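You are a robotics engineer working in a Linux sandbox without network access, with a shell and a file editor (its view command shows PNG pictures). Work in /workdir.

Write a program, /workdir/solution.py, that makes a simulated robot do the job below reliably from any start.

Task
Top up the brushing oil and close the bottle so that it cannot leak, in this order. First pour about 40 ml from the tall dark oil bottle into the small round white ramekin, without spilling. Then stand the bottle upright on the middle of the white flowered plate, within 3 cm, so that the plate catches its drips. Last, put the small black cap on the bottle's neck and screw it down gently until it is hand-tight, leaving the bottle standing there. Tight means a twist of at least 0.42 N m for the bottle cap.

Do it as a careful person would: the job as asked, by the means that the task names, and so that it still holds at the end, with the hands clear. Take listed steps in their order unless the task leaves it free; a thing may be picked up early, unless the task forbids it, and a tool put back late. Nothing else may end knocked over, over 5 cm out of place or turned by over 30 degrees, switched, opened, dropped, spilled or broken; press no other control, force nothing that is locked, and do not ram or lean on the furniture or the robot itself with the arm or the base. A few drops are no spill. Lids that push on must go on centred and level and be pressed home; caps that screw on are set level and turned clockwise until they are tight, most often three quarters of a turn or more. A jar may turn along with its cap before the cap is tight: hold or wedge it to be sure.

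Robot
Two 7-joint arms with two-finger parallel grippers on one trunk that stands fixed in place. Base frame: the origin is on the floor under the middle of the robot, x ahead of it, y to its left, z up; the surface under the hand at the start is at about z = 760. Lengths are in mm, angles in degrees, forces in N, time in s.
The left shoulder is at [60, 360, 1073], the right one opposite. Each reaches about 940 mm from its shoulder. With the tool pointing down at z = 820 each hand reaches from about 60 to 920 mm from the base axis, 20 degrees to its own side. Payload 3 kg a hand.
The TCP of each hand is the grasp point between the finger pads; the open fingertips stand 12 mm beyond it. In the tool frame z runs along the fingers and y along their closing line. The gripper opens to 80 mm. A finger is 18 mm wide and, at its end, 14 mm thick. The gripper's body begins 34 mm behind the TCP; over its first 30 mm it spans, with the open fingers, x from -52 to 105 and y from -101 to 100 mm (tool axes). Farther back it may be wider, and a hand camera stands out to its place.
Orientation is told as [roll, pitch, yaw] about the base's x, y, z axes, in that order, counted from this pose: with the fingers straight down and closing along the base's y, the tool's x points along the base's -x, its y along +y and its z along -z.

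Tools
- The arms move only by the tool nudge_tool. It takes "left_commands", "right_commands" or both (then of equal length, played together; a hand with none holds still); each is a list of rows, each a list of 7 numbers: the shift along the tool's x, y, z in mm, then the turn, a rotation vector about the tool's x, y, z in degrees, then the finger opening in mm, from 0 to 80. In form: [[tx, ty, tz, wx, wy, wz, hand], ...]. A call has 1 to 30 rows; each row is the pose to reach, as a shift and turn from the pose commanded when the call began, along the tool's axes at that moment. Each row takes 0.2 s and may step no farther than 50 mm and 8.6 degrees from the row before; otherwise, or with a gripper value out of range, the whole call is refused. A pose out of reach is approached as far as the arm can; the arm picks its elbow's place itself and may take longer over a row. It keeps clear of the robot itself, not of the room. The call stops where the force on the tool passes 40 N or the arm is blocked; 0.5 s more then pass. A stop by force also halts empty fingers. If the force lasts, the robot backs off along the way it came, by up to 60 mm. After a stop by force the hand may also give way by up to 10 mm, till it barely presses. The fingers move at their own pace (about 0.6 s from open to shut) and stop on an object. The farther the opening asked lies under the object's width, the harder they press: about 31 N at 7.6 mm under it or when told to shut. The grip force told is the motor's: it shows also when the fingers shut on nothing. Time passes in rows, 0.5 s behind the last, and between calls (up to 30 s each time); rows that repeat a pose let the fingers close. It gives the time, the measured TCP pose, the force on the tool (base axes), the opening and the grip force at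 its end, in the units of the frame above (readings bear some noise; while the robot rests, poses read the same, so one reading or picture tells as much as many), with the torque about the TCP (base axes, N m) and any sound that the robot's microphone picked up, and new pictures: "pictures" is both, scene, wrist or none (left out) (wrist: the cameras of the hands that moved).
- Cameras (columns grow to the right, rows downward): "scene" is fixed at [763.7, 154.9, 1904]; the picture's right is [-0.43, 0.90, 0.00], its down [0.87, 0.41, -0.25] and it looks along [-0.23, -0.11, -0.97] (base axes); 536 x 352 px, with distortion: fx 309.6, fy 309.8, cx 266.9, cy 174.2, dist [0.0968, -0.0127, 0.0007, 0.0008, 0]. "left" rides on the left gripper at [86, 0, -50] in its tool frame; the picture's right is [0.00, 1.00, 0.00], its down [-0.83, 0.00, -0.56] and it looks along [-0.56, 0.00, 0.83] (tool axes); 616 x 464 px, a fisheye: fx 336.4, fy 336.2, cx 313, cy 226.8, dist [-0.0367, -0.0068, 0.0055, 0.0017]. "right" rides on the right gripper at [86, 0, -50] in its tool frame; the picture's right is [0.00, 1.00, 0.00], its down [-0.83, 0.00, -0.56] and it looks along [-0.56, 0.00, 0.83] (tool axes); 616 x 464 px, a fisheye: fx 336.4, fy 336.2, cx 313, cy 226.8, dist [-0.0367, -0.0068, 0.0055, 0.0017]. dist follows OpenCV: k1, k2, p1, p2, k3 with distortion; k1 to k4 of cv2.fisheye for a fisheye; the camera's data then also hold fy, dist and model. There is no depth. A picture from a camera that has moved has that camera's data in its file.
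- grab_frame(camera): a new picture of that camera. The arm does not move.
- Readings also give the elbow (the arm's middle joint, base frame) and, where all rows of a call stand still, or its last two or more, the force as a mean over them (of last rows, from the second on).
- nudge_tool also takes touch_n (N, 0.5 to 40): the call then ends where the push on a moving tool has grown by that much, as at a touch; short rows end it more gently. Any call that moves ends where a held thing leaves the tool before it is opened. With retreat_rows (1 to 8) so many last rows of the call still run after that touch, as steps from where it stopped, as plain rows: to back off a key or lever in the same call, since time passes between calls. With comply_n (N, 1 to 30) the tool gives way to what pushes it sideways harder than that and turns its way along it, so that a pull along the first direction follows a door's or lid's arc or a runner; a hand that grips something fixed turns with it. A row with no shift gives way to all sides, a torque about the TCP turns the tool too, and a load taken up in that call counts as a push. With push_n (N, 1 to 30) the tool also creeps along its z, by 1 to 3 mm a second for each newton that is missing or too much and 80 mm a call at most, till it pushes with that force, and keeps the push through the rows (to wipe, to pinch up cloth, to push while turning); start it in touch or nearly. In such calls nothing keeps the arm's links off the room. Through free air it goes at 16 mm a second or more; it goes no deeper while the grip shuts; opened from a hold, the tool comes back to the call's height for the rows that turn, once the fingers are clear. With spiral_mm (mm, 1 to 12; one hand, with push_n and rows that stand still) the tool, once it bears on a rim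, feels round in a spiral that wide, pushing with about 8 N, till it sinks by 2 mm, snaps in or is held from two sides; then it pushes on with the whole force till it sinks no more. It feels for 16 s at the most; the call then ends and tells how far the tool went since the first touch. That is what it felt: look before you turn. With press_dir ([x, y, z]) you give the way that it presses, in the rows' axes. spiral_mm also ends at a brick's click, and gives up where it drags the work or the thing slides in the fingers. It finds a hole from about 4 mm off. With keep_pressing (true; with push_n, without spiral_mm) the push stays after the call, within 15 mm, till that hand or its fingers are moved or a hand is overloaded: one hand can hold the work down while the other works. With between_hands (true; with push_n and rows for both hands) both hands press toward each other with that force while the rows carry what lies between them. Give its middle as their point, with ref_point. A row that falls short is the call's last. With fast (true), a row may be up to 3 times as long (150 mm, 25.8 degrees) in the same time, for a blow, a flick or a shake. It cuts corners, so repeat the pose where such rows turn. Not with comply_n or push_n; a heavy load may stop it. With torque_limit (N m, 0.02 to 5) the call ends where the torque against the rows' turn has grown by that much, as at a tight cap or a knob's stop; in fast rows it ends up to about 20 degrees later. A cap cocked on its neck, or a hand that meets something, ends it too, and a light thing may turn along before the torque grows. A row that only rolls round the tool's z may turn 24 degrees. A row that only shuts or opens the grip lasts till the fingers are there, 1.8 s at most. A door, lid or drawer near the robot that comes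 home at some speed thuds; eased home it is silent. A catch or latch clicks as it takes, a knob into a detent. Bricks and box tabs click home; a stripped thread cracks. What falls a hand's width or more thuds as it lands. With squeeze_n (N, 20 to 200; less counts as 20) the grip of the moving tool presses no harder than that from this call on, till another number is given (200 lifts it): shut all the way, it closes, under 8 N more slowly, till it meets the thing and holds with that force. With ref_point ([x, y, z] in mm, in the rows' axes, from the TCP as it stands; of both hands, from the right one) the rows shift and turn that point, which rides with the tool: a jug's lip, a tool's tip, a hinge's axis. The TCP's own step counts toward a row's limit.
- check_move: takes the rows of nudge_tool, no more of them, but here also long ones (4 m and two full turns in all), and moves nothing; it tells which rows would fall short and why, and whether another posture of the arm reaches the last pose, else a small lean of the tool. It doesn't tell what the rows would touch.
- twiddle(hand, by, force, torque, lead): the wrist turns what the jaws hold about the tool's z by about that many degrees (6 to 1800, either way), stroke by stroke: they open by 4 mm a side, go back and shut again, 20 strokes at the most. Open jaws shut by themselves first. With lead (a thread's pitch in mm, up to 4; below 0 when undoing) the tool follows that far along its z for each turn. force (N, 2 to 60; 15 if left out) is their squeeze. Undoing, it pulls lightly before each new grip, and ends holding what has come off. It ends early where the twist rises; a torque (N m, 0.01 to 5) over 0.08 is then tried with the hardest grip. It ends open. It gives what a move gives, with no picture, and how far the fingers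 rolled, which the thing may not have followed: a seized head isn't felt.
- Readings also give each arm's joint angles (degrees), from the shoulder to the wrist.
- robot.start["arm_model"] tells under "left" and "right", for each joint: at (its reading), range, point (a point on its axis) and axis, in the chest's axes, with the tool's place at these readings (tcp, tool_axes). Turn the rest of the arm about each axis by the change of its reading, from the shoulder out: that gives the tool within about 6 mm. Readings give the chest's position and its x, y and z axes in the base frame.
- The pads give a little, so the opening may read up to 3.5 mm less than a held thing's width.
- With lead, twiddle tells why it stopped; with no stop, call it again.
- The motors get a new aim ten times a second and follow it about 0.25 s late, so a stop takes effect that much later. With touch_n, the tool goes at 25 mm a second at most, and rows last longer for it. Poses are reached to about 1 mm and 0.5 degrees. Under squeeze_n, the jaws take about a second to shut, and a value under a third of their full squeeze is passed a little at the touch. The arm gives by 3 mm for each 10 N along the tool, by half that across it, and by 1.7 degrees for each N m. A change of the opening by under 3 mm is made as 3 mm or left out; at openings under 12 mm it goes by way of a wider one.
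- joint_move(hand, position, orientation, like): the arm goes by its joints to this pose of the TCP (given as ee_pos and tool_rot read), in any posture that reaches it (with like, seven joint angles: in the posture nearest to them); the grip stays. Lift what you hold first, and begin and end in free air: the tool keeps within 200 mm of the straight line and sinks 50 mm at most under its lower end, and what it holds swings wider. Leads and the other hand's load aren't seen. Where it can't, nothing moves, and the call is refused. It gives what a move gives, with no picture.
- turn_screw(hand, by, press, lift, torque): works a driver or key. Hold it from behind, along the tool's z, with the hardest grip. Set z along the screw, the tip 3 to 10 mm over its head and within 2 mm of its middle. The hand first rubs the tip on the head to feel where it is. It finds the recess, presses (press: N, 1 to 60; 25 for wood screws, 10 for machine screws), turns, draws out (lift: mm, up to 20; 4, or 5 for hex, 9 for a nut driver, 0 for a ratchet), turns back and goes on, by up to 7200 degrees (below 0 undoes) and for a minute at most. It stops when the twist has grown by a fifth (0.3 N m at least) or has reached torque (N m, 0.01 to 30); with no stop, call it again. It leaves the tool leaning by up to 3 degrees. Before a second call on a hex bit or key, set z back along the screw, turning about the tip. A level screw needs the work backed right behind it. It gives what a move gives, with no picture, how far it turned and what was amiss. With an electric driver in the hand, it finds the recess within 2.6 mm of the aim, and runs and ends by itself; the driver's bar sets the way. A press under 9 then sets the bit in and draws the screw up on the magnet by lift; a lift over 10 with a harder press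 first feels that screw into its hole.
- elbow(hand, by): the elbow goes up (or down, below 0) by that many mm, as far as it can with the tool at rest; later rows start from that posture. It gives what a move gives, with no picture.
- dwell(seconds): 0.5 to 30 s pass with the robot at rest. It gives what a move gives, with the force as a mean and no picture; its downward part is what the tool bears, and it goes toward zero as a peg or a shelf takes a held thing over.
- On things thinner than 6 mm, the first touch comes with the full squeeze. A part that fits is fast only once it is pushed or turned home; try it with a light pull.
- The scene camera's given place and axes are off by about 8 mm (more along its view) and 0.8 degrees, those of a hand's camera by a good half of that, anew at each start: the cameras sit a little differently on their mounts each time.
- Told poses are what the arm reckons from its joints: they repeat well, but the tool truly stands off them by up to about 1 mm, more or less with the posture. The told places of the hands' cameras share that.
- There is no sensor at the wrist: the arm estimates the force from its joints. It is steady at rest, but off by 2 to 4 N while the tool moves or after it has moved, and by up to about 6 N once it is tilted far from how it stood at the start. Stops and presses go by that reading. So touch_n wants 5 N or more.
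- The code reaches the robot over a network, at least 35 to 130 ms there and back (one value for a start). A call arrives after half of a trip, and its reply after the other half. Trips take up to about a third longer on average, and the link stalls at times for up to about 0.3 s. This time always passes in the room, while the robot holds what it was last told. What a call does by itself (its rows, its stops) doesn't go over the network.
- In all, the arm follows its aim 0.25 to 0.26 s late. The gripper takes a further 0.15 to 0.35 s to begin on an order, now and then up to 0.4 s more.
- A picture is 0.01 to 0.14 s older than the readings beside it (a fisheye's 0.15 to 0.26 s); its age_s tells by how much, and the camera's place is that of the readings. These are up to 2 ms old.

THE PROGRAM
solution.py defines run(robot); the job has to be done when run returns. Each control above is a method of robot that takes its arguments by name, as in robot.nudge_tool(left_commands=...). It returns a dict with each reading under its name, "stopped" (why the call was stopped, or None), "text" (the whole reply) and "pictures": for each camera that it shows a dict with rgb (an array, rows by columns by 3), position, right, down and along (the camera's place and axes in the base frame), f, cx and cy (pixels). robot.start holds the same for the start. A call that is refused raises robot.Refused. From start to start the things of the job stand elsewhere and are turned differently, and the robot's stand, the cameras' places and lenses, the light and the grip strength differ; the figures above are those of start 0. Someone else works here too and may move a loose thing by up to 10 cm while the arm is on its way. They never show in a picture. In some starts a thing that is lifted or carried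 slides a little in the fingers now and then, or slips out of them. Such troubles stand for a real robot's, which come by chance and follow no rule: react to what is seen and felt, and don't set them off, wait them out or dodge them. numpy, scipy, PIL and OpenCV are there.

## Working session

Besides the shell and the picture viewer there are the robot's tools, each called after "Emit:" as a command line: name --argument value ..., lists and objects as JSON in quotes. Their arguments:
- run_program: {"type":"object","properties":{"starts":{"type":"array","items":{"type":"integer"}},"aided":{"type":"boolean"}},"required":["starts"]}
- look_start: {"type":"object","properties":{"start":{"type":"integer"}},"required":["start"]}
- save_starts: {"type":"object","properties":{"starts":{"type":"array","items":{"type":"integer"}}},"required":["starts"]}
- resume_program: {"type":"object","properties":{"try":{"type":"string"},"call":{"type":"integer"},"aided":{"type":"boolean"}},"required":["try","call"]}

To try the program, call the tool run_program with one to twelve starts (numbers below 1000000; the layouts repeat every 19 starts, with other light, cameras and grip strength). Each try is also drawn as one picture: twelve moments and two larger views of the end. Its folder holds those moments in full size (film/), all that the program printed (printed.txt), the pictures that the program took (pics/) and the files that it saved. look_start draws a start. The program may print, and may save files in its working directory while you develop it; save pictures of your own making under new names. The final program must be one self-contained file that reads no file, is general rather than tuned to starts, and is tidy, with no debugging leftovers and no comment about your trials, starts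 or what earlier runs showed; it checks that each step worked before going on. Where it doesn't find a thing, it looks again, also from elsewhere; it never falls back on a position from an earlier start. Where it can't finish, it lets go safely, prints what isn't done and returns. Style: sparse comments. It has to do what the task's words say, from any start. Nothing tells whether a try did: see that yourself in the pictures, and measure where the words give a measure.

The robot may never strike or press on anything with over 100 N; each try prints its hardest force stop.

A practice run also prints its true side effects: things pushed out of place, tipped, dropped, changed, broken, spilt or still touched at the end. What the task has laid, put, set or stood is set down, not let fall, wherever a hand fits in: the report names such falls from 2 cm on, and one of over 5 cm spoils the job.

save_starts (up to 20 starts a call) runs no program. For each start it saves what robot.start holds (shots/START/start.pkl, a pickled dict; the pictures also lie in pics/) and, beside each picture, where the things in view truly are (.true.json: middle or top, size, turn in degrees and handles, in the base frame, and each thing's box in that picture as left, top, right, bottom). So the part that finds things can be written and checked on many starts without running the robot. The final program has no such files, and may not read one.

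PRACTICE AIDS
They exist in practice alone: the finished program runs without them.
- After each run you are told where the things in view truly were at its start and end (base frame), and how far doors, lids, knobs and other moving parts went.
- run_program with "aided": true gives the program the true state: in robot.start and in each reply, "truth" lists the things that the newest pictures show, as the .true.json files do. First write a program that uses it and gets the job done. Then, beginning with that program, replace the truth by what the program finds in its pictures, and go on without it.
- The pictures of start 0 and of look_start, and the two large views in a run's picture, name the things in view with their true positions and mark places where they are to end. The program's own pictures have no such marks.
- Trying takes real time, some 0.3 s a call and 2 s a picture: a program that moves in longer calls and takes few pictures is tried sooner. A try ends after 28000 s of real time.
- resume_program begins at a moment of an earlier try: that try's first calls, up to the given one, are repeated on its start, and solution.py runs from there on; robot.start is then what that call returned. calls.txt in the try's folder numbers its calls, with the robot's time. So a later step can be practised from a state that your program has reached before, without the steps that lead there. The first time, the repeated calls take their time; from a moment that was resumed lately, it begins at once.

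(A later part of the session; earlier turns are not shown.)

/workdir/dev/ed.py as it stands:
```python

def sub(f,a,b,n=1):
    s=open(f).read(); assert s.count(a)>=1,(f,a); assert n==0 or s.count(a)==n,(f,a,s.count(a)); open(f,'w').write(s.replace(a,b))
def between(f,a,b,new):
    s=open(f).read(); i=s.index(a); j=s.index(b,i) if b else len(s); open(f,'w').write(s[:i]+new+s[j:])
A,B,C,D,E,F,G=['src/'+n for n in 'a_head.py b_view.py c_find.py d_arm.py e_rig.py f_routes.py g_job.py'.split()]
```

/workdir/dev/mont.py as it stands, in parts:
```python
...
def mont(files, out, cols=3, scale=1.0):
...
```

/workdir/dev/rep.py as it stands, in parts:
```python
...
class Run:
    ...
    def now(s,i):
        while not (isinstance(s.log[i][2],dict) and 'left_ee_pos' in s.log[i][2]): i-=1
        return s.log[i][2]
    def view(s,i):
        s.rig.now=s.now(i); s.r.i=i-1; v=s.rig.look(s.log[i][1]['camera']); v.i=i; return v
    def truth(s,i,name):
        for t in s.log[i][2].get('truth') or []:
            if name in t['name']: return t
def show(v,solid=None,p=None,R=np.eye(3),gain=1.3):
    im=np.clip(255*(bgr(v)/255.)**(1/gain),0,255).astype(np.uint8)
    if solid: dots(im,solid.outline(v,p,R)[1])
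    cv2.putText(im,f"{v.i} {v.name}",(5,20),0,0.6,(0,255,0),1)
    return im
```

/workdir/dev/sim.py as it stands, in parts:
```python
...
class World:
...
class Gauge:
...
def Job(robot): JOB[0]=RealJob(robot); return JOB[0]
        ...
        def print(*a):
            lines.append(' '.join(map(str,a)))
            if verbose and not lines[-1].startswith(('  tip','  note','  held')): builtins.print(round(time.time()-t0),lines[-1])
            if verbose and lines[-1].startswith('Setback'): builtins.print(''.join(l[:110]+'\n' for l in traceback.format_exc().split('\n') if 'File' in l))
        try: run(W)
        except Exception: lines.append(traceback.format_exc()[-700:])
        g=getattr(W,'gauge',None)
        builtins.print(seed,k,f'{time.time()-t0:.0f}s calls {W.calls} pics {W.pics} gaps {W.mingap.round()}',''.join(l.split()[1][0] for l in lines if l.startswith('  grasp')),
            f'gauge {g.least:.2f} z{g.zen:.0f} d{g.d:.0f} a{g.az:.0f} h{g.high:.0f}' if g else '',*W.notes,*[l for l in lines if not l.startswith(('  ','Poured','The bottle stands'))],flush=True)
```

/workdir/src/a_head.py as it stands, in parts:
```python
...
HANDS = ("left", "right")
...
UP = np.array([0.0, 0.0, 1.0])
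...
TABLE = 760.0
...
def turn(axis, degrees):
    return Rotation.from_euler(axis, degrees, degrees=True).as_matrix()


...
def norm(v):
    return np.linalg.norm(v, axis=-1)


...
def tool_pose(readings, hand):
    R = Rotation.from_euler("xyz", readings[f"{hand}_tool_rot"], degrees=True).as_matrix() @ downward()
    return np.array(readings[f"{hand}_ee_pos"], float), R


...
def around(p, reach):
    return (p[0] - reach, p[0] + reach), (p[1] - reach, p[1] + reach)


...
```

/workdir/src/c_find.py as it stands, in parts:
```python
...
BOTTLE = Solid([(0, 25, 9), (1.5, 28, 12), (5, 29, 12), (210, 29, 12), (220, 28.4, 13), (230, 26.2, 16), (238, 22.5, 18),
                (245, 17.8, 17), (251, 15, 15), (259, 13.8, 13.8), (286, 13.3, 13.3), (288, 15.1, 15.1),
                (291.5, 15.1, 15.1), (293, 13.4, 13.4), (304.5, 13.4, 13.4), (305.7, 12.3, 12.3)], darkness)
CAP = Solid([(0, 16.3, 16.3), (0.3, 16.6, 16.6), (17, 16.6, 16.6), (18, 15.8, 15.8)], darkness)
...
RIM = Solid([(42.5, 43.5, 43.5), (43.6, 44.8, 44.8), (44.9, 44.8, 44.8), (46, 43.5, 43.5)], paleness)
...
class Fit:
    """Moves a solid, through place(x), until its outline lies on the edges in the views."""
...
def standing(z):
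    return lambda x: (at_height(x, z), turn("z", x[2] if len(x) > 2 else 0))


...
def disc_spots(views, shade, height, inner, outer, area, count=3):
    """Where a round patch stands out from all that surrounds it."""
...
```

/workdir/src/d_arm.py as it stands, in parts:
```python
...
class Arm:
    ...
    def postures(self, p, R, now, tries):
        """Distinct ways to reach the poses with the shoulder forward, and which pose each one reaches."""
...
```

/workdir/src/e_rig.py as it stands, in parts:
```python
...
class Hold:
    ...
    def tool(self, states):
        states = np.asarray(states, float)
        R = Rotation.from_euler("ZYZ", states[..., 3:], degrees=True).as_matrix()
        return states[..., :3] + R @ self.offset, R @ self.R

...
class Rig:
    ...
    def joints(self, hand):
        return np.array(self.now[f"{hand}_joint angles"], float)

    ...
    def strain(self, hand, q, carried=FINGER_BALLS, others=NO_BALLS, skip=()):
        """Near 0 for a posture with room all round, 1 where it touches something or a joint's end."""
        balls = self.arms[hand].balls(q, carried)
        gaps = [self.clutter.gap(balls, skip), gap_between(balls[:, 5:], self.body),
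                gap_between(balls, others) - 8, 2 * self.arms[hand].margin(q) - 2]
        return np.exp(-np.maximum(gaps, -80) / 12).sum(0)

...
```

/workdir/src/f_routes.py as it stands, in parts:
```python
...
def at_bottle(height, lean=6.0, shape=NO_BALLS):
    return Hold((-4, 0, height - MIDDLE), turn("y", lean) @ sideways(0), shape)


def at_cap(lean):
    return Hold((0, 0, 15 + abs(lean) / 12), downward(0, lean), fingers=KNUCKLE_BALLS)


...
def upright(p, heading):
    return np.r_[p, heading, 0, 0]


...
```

View /workdir/tmp/m.png

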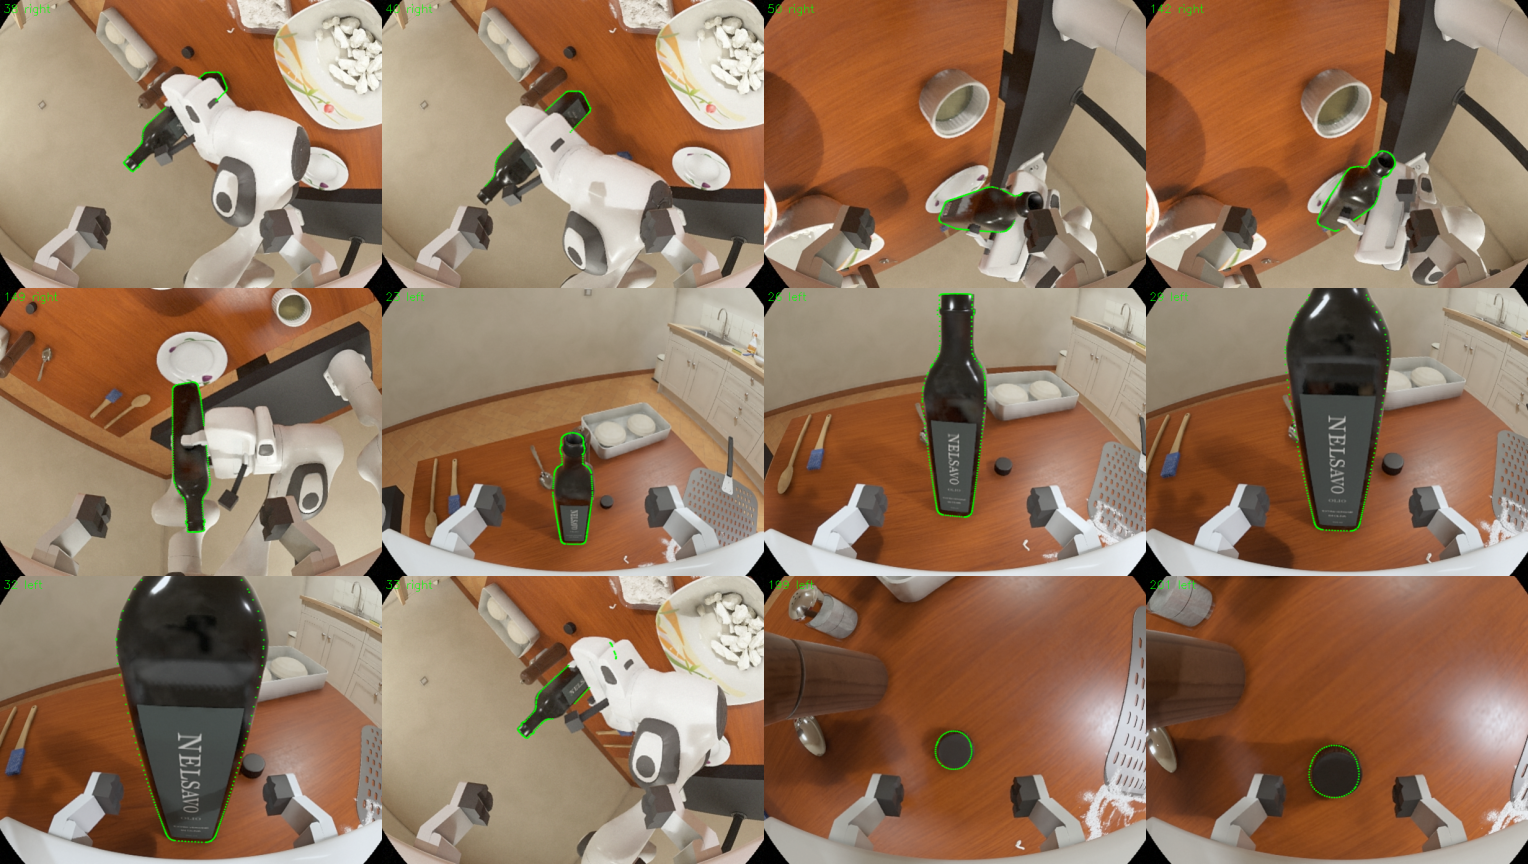

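```bash
cd /workdir && export OMP_NUM_THREADS=1 OPENBLAS_NUM_THREADS=1; cat > dev/t24.py <<'E'
exec(open('dev/rep.py').read())
def extra(o): return [l[:260] for l in o['text'].split('\n') if not l.startswith(('left_','right_','chest','clock','left joints','right joints'))]
r=Run('019_start4'); print(extra(r.log[208][2]),r.log[208][2]['left_contact_force'],r.log[207][2]['left_contact_force'],r.log[208][2]['clock']-r.log[207][2]['clock'],[k for k in r.log[208][2] if not k.startswith(('left_','right_'))])
ims=[show(r.view(i)) for i in (202,205,211)]
r=Run('019_start13')
for i in (312,317,398): print(extra(r.log[i][2]),r.log[i][2]['right_contact_force'],r.log[i-1][2]['right_contact_force'])
ims+=[show(r.view(i)) for i in (238,244,246,300,302,306)]
mont(ims,'tmp/m.png',3)
last=None
for i in range(30,196):
    t=r.truth(i,'olive oil bottle')
    if t and r.now(i)['right_gripper_width']<65:
        p,R=tool_pose(r.now(i),'right'); d=(np.array(t['centre'])-p)@R
        if last is None or norm(d-last)>2: print(i,r.now(i)['clock'],d,t['centre'],t['tilt']); last=d
E
python3 dev/t24.py | grep -v note
```

```text
['the left tool went since the first touch: [-2.0, 7.5, 0.5]'] [-1.3, -12.8, 8.3] [1.0, -0.9, 1.2] 17.099999999999994 ['stopped', 'text', 'clock', "left joints allow a turn about the tool's z of", 'the left tool went since the first touch', 'chest position', 'chest axes', 'truth', 'pictures']
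['the right tool went since the first touch: [-1.2, -6.0, 0.0]'] [3.6, 0.9, 7.8] [1.8, 2.0, 2.6]
['the right tool went since the first touch: [5.9, -1.2, 0.1]'] [2.0, 1.7, 7.6] [-0.7, 0.1, 1.6]
['the right tool went since the first touch: [-1.1, -6.1, 0.0]'] [5.0, 0.2, 7.6] [2.1, -0.2, 1.1]
36 59.5 [19.6  -0.71 -0.06] [757.0, -46.0, 913.0] 0
37 61.7 [-9.81  0.06  4.12] [757.0, -48.0, 917.0] 0
62 97.7 [18.28  0.46  0.79] [756.0, -48.0, 913.0] 1
73 118.9 [14.37 -0.12  2.8 ] [349.0, -191.0, 1012.0] 46
173 203.1 [12.13  0.54  3.16] [338.0, -179.0, 1015.0] 46
```

View /workdir/tmp/m.png

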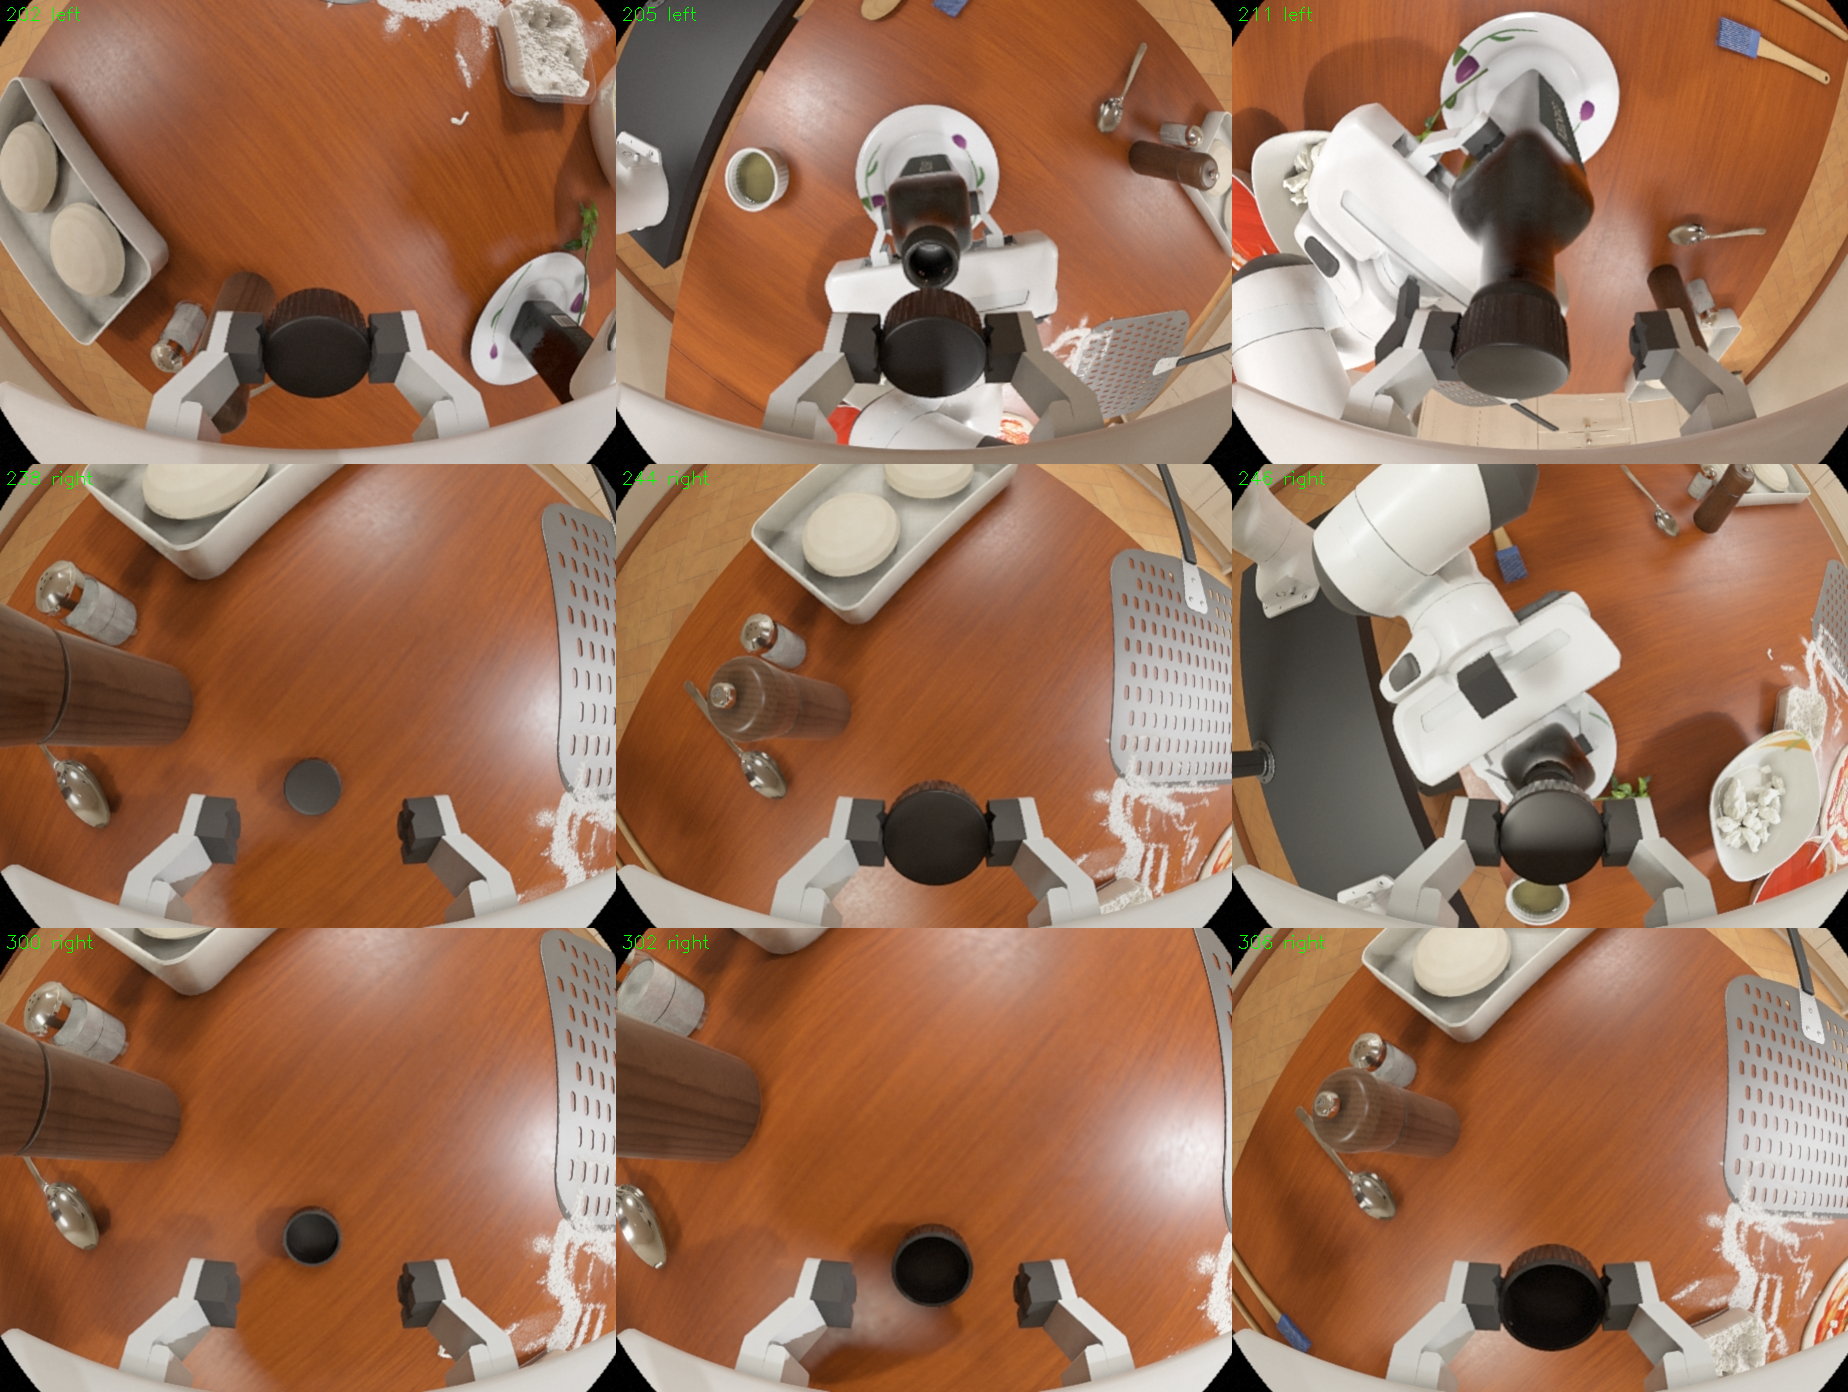

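```bash
cd /workdir && export OMP_NUM_THREADS=1 OPENBLAS_NUM_THREADS=1; sed -i 's/    for _ in range(10):\n        if not job.steps_left/XX/' src/g_job.py; python3 - <<'E'
exec(open('dev/ed.py').read())
sub('dev/sim.py',"            if verbose and not lines","            if sum(l.startswith('Setback') for l in lines)>int(os.environ.get('N',2)): raise KeyboardInterrupt\n            if verbose and not lines")
sub('dev/sim.py',"        except Exception: lines","        except KeyboardInterrupt: lines[-1]='GAVE UP'\n        except Exception: lines")
sub('dev/sim.py',"*[l for l in lines if not","*[l.replace('Setback in the step ','') for l in lines if not")
E
(N=1 V=1 python3 dev/sim.py 0 6 9 12 > tmp/a.txt 2>&1 &  N=1 V=1 python3 dev/sim.py 0 18 2 16 > tmp/b.txt 2>&1; wait); cat tmp/a.txt tmp/b.txt | grep -v "set down\|Poured\|stands\|twiddle\|sank\|in run" | cut -c1-150
```

```text
4   grasp left 134.0 [829.82  51.45 913.    21.     0.     0.  ] 2.13
5   plan 5 5 1.17 [ 364.98  -53.57  867.29 -100.     98.     40.  ]
6   plan 3 3 0.05 [ 628.82   91.39 1043.     30.      0.      0.  ]
10 Setback in the step 'screw the cap on': no hand can get at the cap.
  File "/workdir/src/g_job.py", line 536, in close_bottle
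  File "/workdir/src/g_job.py", line 240, in take_bottle
  File "/workdir/src/g_job.py", line 436, in steadying_grasp

0 6 12s calls 90 pics 62 gaps [ 3. 77.] l gauge 1.00 z35 d322 a60 h56 'screw the cap on': no hand can get at the cap. GAVE UP
4   grasp left 147.0 [774.03 -65.49 913.    21.     0.     0.  ] 2.61
5   plan 5 5 1.81 [ 398.46 -277.08  867.29  100.     98.    -40.  ]
7   plan 3 3 0.14 [ 597.84  -29.07 1043.     30.      0.      0.  ]
12   steady option right -60.000000000000284 0.09 1.57 1000.09
13   steady option right 119.99999999999972 0.12 1.57 1000.12
13 Setback in the step 'screw the cap on': no hand can get at the cap.
  File "/workdir/src/g_job.py", line 536, in close_bottle
  File "/workdir/src/g_job.py", line 240, in take_bottle
  File "/workdir/src/g_job.py", line 436, in steadying_grasp

0 9 16s calls 97 pics 63 gaps [25. 27.] l gauge 1.00 z35 d322 a-100 h56 'screw the cap on': no hand can get at the cap. GAVE UP
4   grasp left 134.0 [851.54 -31.73 913.    22.     0.     0.  ] 1.12
6   plan 5 5 0.84 [ 413.2   -66.52  867.29 -120.     98.     40.  ]
7   plan 3 3 0.08 [ 546.7    19.05 1043.     30.      0.      0.  ]
12   steady option right 119.99999999999977 0.06 1.56 1000.06
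12   steady option right -60.00000000000023 0.1 1.56 1000.1
12 Setback in the step 'screw the cap on': no hand can get at the cap.
  File "/workdir/src/g_job.py", line 536, in close_bottle
  File "/workdir/src/g_job.py", line 240, in take_bottle
  File "/workdir/src/g_job.py", line 436, in steadying_grasp

16   steady option right 119.99999999999977 0.05 1.59 1000.05
16   steady option right -60.00000000000023 0.11 1.59 1000.11
0 12 16s calls 91 pics 62 gaps [28. 91.] l gauge 1.00 z35 d322 a60 h75 'screw the cap on': no hand can get at the cap. GAVE UP
4   grasp left 134.0 [800.37 -23.63 913.    32.     0.     0.  ] 1.25
5   plan 5 5 0.97 [ 319.98 -230.95  867.29  100.     98.      0.  ]
7   plan 3 3 0.1 [ 555.72    9.8  1043.     45.      0.      0.  ]
13   steady option right -45.00000000000034 0.07 1.31 1000.07
14   steady option right 134.99999999999966 0.13 1.31 1000.13
16   steady option right 44.99999999999966 2.48 1.31 4.24
16   grasp right 188.0 [555.72   9.8  918.    45.     0.     0.  ] 2.48
19   cap plan left 1.94 [ 0.    0.   15.83] [799.98  80.98 960.   -30.     0.     0.  ] [ 555.72    9.8  1061.   -185.      0.      0.  ]
19   cap held [0. 0. 0.] 0.97 23 32.5
19   plan 2 2 0.96 [ 555.72    9.8  1061.   -165.      0.      0.  ]
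19   cap held [0. 0. 0.] 0.97 23 32.5
20   seat [  0.    -0.   -10.35] [  0.     0.   -10.35]
20   plan 2 1 0.64 [ 555.72    9.8  1061.   -185.      0.      0.  ]
20   first False 99.99999999999996 [-0. -0.  0.] [0, 0, 0]
20 Setback in the step 'screw the cap on': the right arm was stopped: it fell short.
  File "/workdir/src/g_job.py", line 545, in close_bottle
  File "/workdir/src/g_job.py", line 203, in let_go
  File "/workdir/src/g_job.py", line 191, in withdraw
  File "/workdir/src/e_rig.py", line 182, in glide

21 Done.
0 18 21s calls 139 pics 78 gaps [ 7. 21.] lr gauge 1.00 z44 d317 a-120 h56 'screw the cap on': the right arm was stopped: it fell short. Done.
10   grasp right 134.0 [832.41 -59.32 913.   -38.     0.     0.  ] 0.93
12   plan 5 5 0.75 [ 408.2   -46.15  867.29 -100.     98.      0.  ]
13 Setback in the step 'pour the oil': the left arm found no free way.
  File "/workdir/src/g_job.py", line 329, in pour
  File "/workdir/src/g_job.py", line 129, in watch
  File "/workdir/src/e_rig.py", line 210, in watch
  File "/workdir/src/e_rig.py", line 216, in settle
  File "/workdir/src/e_rig.py", line 146, in reach

13   plan 2 1 0.03 [ 832.41  -59.32 1038.    -30.      0.      0.  ]
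21   grasp right 134.0 [832.41 -59.32 913.   -30.     0.     0.  ] 0.9
23   plan 5 5 0.75 [ 408.2   -46.15  867.29 -100.     98.      0.  ]
0 2 24s calls 65 pics 30 gaps [32. 63.] rr  'pour the oil': the left arm found no free way. GAVE UP
4   grasp left 134.0 [834.68 -81.29 913.    14.     0.     0.  ] 1.18
6   plan 5 5 0.69 [ 342.73 -126.76  867.29  100.     98.      0.  ]
7 Setback in the step 'pour the oil': the right arm found no free way.
  File "/workdir/src/g_job.py", line 329, in pour
  File "/workdir/src/g_job.py", line 129, in watch
  File "/workdir/src/e_rig.py", line 210, in watch
  File "/workdir/src/e_rig.py", line 216, in settle
  File "/workdir/src/e_rig.py", line 146, in reach

7   plan 2 1 0.06 [ 834.68  -81.29 1038.      0.      0.      0.  ]
17   grasp left 134.0 [834.68 -81.29 913.    -0.     0.     0.  ] 1.0
19   plan 5 5 0.69 [ 342.73 -126.76  867.29  100.     98.      0.  ]
0 16 20s calls 57 pics 30 gaps [16. 86.] ll  'pour the oil': the right arm found no free way. GAVE UP
```

```bash
cd /workdir && export OMP_NUM_THREADS=1 OPENBLAS_NUM_THREADS=1; cat > dev/t25.py <<'E'
__name__='x'
exec(open('dev/sim.py').read())
for k in map(int,sys.argv[1:]):
    W=World(k,0); job=Job(W); rig=job.rig
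    job.places.update({n:t[0] for n,t in W.T.items()}); home=job.places['bottle']
    line=f"{k} "
    for where in ('plate','home','none'):
        if where=='plate': job.places['bottle']=job.places['plate']+5*UP
        elif where=='home': job.places['bottle']=home
        else: job.places.pop('bottle')
        line+=f'| {where}: '
        for hand in HANDS:
            best=(9e9,)
            for lean in (0,10,-10,18,-18,26,34,40,46):
                hold=at_cap(lean); st=[upright(job.places['cap'],y) for y in range(-180,180,10)]
                q,w=rig.arms[hand].postures(*hold.tool(st),rig.joints(hand),20)
                if len(q):
                    s=rig.strain(hand,q,hold.balls,skip=['cap']); i=s.argmin(); best=min(best,(s[i],lean,st[w[i]][3]))
            line+=f"{hand[0]} {best[0]:.2f} {best[1:] and int(best[1])} {best[1:] and int(best[2])}  "
    print(line,flush=True)
E
(python3 dev/t25.py 0 1 2 3 4 5 6 7 8 9 > tmp/a.txt 2>&1 & python3 dev/t25.py 10 11 12 13 14 15 16 17 18 > tmp/b.txt 2>&1; wait); cat tmp/a.txt tmp/b.txt
```

```text
0 | plate: l 0.10 26 -130  r 9000000000.00 () ()  | home: l 3.81 18 160  r 9000000000.00 () ()  | none: l 0.10 26 -130  r 9000000000.00 () ()  
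1 | plate: l 0.11 34 -140  r 0.16 40 -100  | home: l 0.68 -18 -40  r 3.33 26 150  | none: l 0.11 34 -140  r 0.12 34 -140  
2 | plate: l 0.30 10 80  r 3.91 46 -100  | home: l 0.16 -10 60  r 0.58 46 -160  | none: l 0.10 26 -130  r 0.16 34 -140  
3 | plate: l 0.10 26 -130  r 0.10 -10 80  | home: l 1.51 -18 -40  r 1.53 -18 -40  | none: l 0.10 26 -130  r 0.09 -10 70  
4 | plate: l 0.10 26 -130  r 0.77 46 -110  | home: l 0.73 -10 -110  r 3.06 26 -160  | none: l 0.10 26 -130  r 0.17 34 -140  
5 | plate: l 0.09 0 70  r 0.11 26 -130  | home: l 0.23 0 -120  r 0.75 -10 50  | none: l 0.09 0 70  r 0.11 26 -130  
6 | plate: l 1.01 -18 -110  r 12.81 46 -140  | home: l 0.56 -10 -30  r 2.46 46 -170  | none: l 0.10 0 80  r 0.59 40 -140  
7 | plate: l 0.16 34 -140  r 9000000000.00 () ()  | home: l 0.32 10 140  r 9000000000.00 () ()  | none: l 0.16 34 -140  r 9000000000.00 () ()  
8 | plate: l 0.24 46 -150  r 9000000000.00 () ()  | home: l 0.60 46 -160  r 9000000000.00 () ()  | none: l 0.24 46 -150  r 9000000000.00 () ()  
9 | plate: l 0.69 18 140  r 0.45 46 -90  | home: l 1.16 10 120  r 2.80 26 150  | none: l 0.11 34 -140  r 0.12 34 -140  
10 | plate: l 0.12 34 -140  r 0.21 40 -140  | home: l 0.30 0 -30  r 0.96 46 -160  | none: l 0.10 26 -130  r 0.17 34 -140  
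11 | plate: l 0.12 34 -140  r 0.20 40 -100  | home: l 0.68 -18 -40  r 2.83 26 150  | none: l 0.11 34 -140  r 0.12 34 -140  
12 | plate: l 0.37 40 -150  r 9000000000.00 () ()  | home: l 0.72 -18 -40  r 9000000000.00 () ()  | none: l 0.22 40 -140  r 9000000000.00 () ()  
13 | plate: l 0.39 46 -150  r 0.36 40 -140  | home: l 4.52 46 140  r 6.74 46 -170  | none: l 0.39 46 -150  r 0.36 40 -140  
14 | plate: l 0.10 26 -130  r 0.17 34 -140  | home: l 0.60 0 -120  r 8.74 46 -180  | none: l 0.10 26 -130  r 0.17 34 -140  
15 | plate: l 0.11 34 -140  r 0.26 46 -110  | home: l 4.57 -18 -30  r 7.92 26 -130  | none: l 0.10 26 -130  r 0.17 34 -140  
16 | plate: l 0.18 0 80  r 0.26 46 -110  | home: l 0.14 18 -130  r 0.35 40 -120  | none: l 0.10 26 -130  r 0.17 34 -140  
17 | plate: l 0.12 34 -140  r 0.15 26 -130  | home: l 0.57 -10 -30  r 1.94 46 -170  | none: l 0.12 34 -140  r 0.12 34 -140  
18 | plate: l 0.23 0 140  r 0.65 46 -100  | home: l 0.31 0 -120  r 5.43 26 -130  | none: l 0.10 26 -130  r 0.17 34 -140  
```

```bash
cd /workdir && export OMP_NUM_THREADS=1 OPENBLAS_NUM_THREADS=1; grep " held \[" runs/019_start4/debug.txt | grep -v cap; grep -B1 -A1 "None" runs/019_start4/debug.txt runs/019_start13/debug.txt | head -30 | cut -c1-150; cat >> dev/rep.py <<'E'
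def true_bottle(r,i,hand):
    """True pose of the held bottle, from its true centre and tilt, taking the swing to be about the closing axis."""
    t=r.truth(i,'olive oil bottle'); p,R=tool_pose(r.now(i),hand)
    best=min(np.arange(-15,15,.1),key=lambda a:abs(np.degrees(np.arccos(min(1,(R@at_bottle(134).R.T@turn('y',a))[2,2])))-t['tilt'])+.05*abs(a))
    A=R@at_bottle(134).R.T@turn('y',best); return np.array(t['centre'])-153*A[:,2],A
E
cat > dev/t26.py <<'E'
exec(open('dev/rep.py').read())
import re
ims=[]
for run in ('019_start13','017_start4','019_start4'):
    r=Run(run); L=open(f'runs/{run}/debug.txt').read().split('\n'); k=next(j for j,l in enumerate(L) if ' tip ' in l)
    i=int(re.match(r'\[(\d+)',[l for l in L[:k] if ' held ' in l][-1]).group(1)); e=int(re.match(r'\[(\d+)',[l for l in L if ' tip ' in l][-3]).group(1))
    for j in (i,e): ims.append(show(r.view(j),BOTTLE,*true_bottle(r,j,'right')))
mont(ims,'tmp/m.png',2)
E
python3 dev/t26.py | grep -v note
```

```text
[37]   held [136.5   5.1  -4.6   0.2  -1. ] [0.89] 170
[39]   held [133.6   4.7  -1.7  -0.1  -0.5] [0.89] 169
[60]   held [134.4   4.8   1.3  -1.3  -3. ] [0.95] 121
[153]   held [135.9   6.6  -2.    0.5  -1.3] [0.94] 155
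[155]   held [137.    5.6  -3.4  -0.1  -1.6] [0.98] 168
runs/019_start4/debug.txt-[39]   plan 5 5 0.69 [ 434.1  -67.8  867.3 -140.    98.     0. ]
runs/019_start4/debug.txt:[52]   note ramekin None
runs/019_start4/debug.txt-[58]   note ramekin (array([ 313.1, -172.9]), 0.97, 62)
--
runs/019_start4/debug.txt-[160] The bottle stands 3 mm from the plate's middle.
runs/019_start4/debug.txt:[163]   note cap None
runs/019_start4/debug.txt-[166]   note cap (array([802.9,  79.7]), 1.0, 48)
--
runs/019_start13/debug.txt-[66]   plan 5 5 0.77 [ 351.4 -183.1  867.3 -100.    98.   -40. ]
runs/019_start13/debug.txt:[80]   note ramekin None
runs/019_start13/debug.txt:[84]   note ramekin None
runs/019_start13/debug.txt:[88]   note ramekin None
runs/019_start13/debug.txt-[92]   note ramekin (array([ 322.9, -341.3]), 0.97, 60)
--
runs/019_start13/debug.txt-[196] The bottle stands 1 mm from the plate's middle.
runs/019_start13/debug.txt:[199]   note cap None
runs/019_start13/debug.txt-[201]   note cap (array([850.5,  31.4]), 1.0, 46)
--
runs/019_start13/debug.txt-[416]   set down cap False [ 404.2 -124.5  916.4]
runs/019_start13/debug.txt:[429]   note cap None
runs/019_start13/debug.txt:[431]   note cap None
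runs/019_start13/debug.txt:[434]   note cap None
runs/019_start13/debug.txt:[436]   note cap None
runs/019_start13/debug.txt:[438]   note cap None
runs/019_start13/debug.txt:[440]   note cap None
runs/019_start13/debug.txt:[442]   note cap None
runs/019_start13/debug.txt:[444]   note cap None
runs/019_start13/debug.txt:[446]   note cap None
runs/019_start13/debug.txt-[446] Setback in the step 'screw the cap on': the cap was not found.
runs/019_start13/debug.txt:[450]   note cap None
```

View /workdir/tmp/m.png

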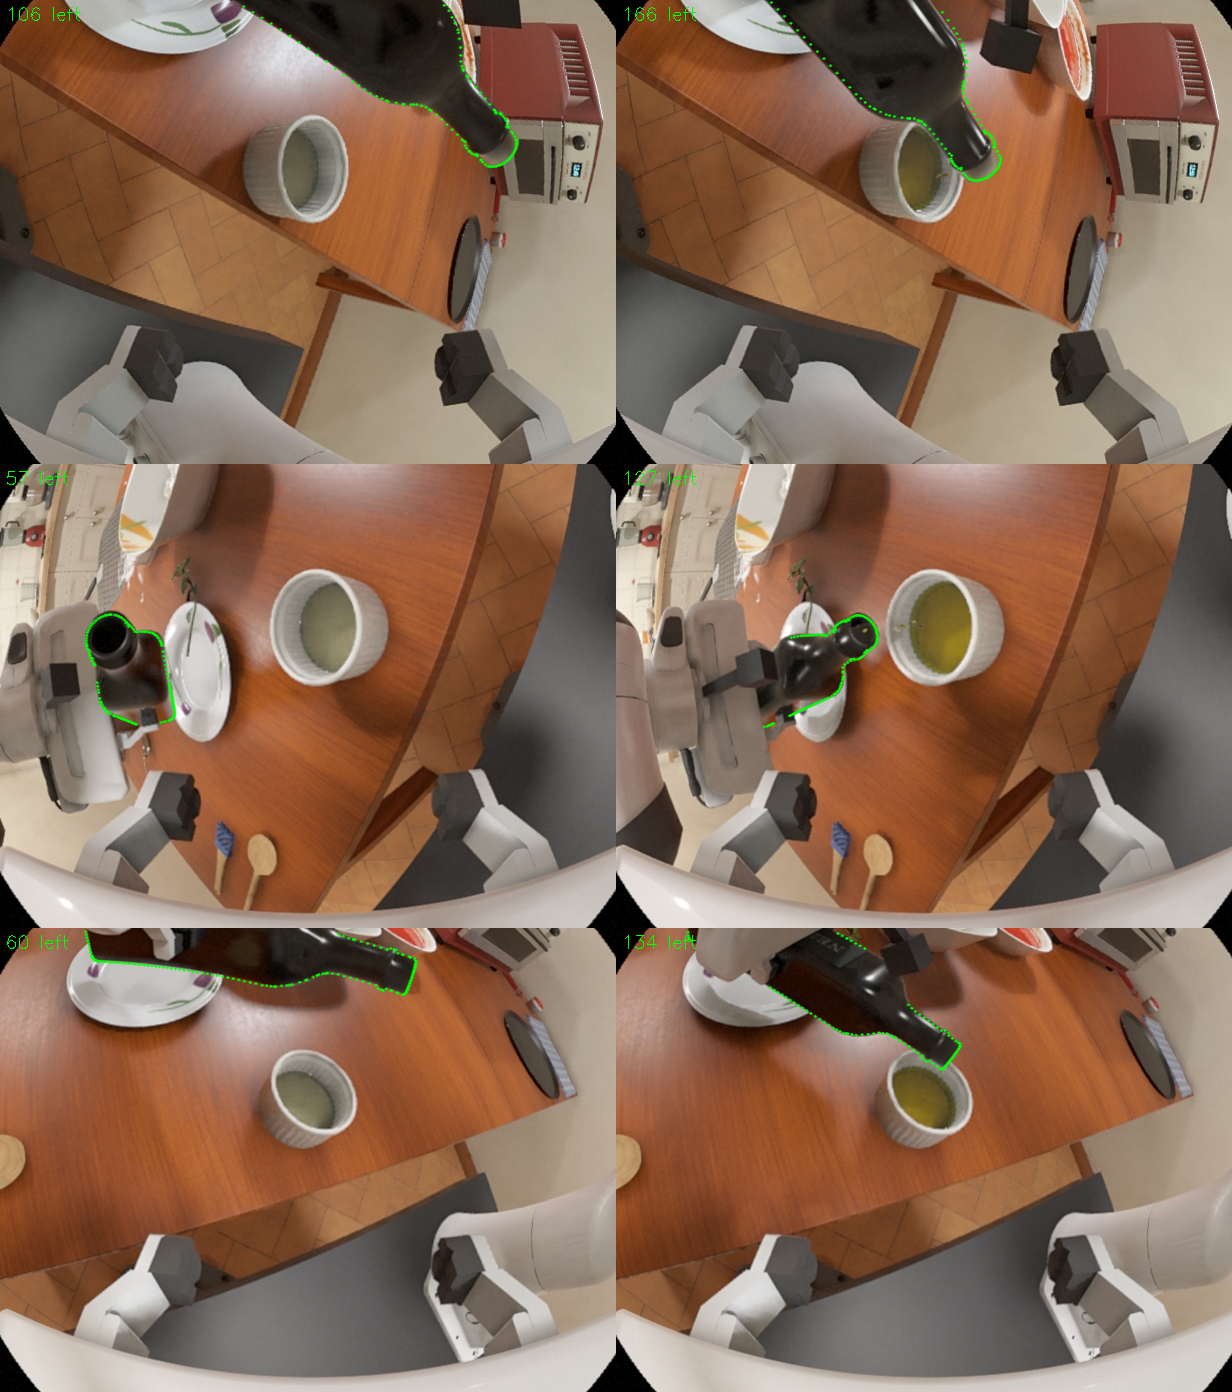

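```bash
cd /workdir && export OMP_NUM_THREADS=1 OPENBLAS_NUM_THREADS=1; cat > dev/t26.py <<'E'
exec(open('dev/rep.py').read())
ims=[]
for run,ids in (('019_start13',(80,84,88,199)),('017_start4',(47,177)),('019_start4',(52,163))):
    r=Run(run)
    for i in ids:
        v=r.view(i); n,S=('ramekin',RIM) if i<100 else ('cap',CAP); p=r.job.places[n]
        f=Fit(S,[v],standing(TABLE),p[:2],[30,30])
        sp=disc_spots([v],paleness,45,41.5,51,around(p,130)) if i<100 else disc_spots([v],darkness,9,11,27,around(p,130),5)
        print(run,i,n,p,f.x,round(f.support,2),f.count,[(a[:2].round().tolist(),round(b,2)) for a,b in sp[:2]])
        ims.append(show(v,S,p))
mont(ims,'tmp/m.png',3)
E
python3 dev/t26.py | grep -v note
```

```text
019_start13 80 ramekin [ 323.51 -341.22  760.  ] [ 323.55 -341.8 ] 0.71 45 [([408.0, -330.0], 0.08), ([453.0, -380.0], 0.06)]
019_start13 84 ramekin [ 323.51 -341.22  760.  ] [ 324.56 -341.81] 0.68 43 [([410.0, -330.0], 0.08), ([298.0, -227.0], 0.07)]
019_start13 88 ramekin [ 323.51 -341.22  760.  ] [ 323.13 -342.31] 0.68 43 [([408.0, -330.0], 0.08), ([335.0, -250.0], 0.07)]
019_start13 199 cap [849.05  31.5  760.  ] [848.8   32.67] 0.37 18 [([725.0, 127.0], 0.21), ([815.0, 157.0], 0.2)]
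017_start4 47 ramekin [ 311.21 -170.88  760.  ] [ 313.19 -172.  ] 0.76 47 [([363.0, -199.0], 0.11), ([315.0, -172.0], 0.1)]
017_start4 177 cap [799.88  81.02 760.  ] [801.52  82.28] 0.35 16 [([683.0, 182.0], 0.22), ([765.0, 207.0], 0.21)]
019_start4 52 ramekin [ 311.14 -171.01  760.  ] [ 313.66 -171.47] 0.78 49 [([423.0, -60.0], 0.1), ([243.0, -210.0], 0.1)]
019_start4 163 cap [800.08  80.74 760.  ] [802.25  83.97] 0.46 21 [([766.0, 209.0], 0.22), ([683.0, 181.0], 0.2)]
```

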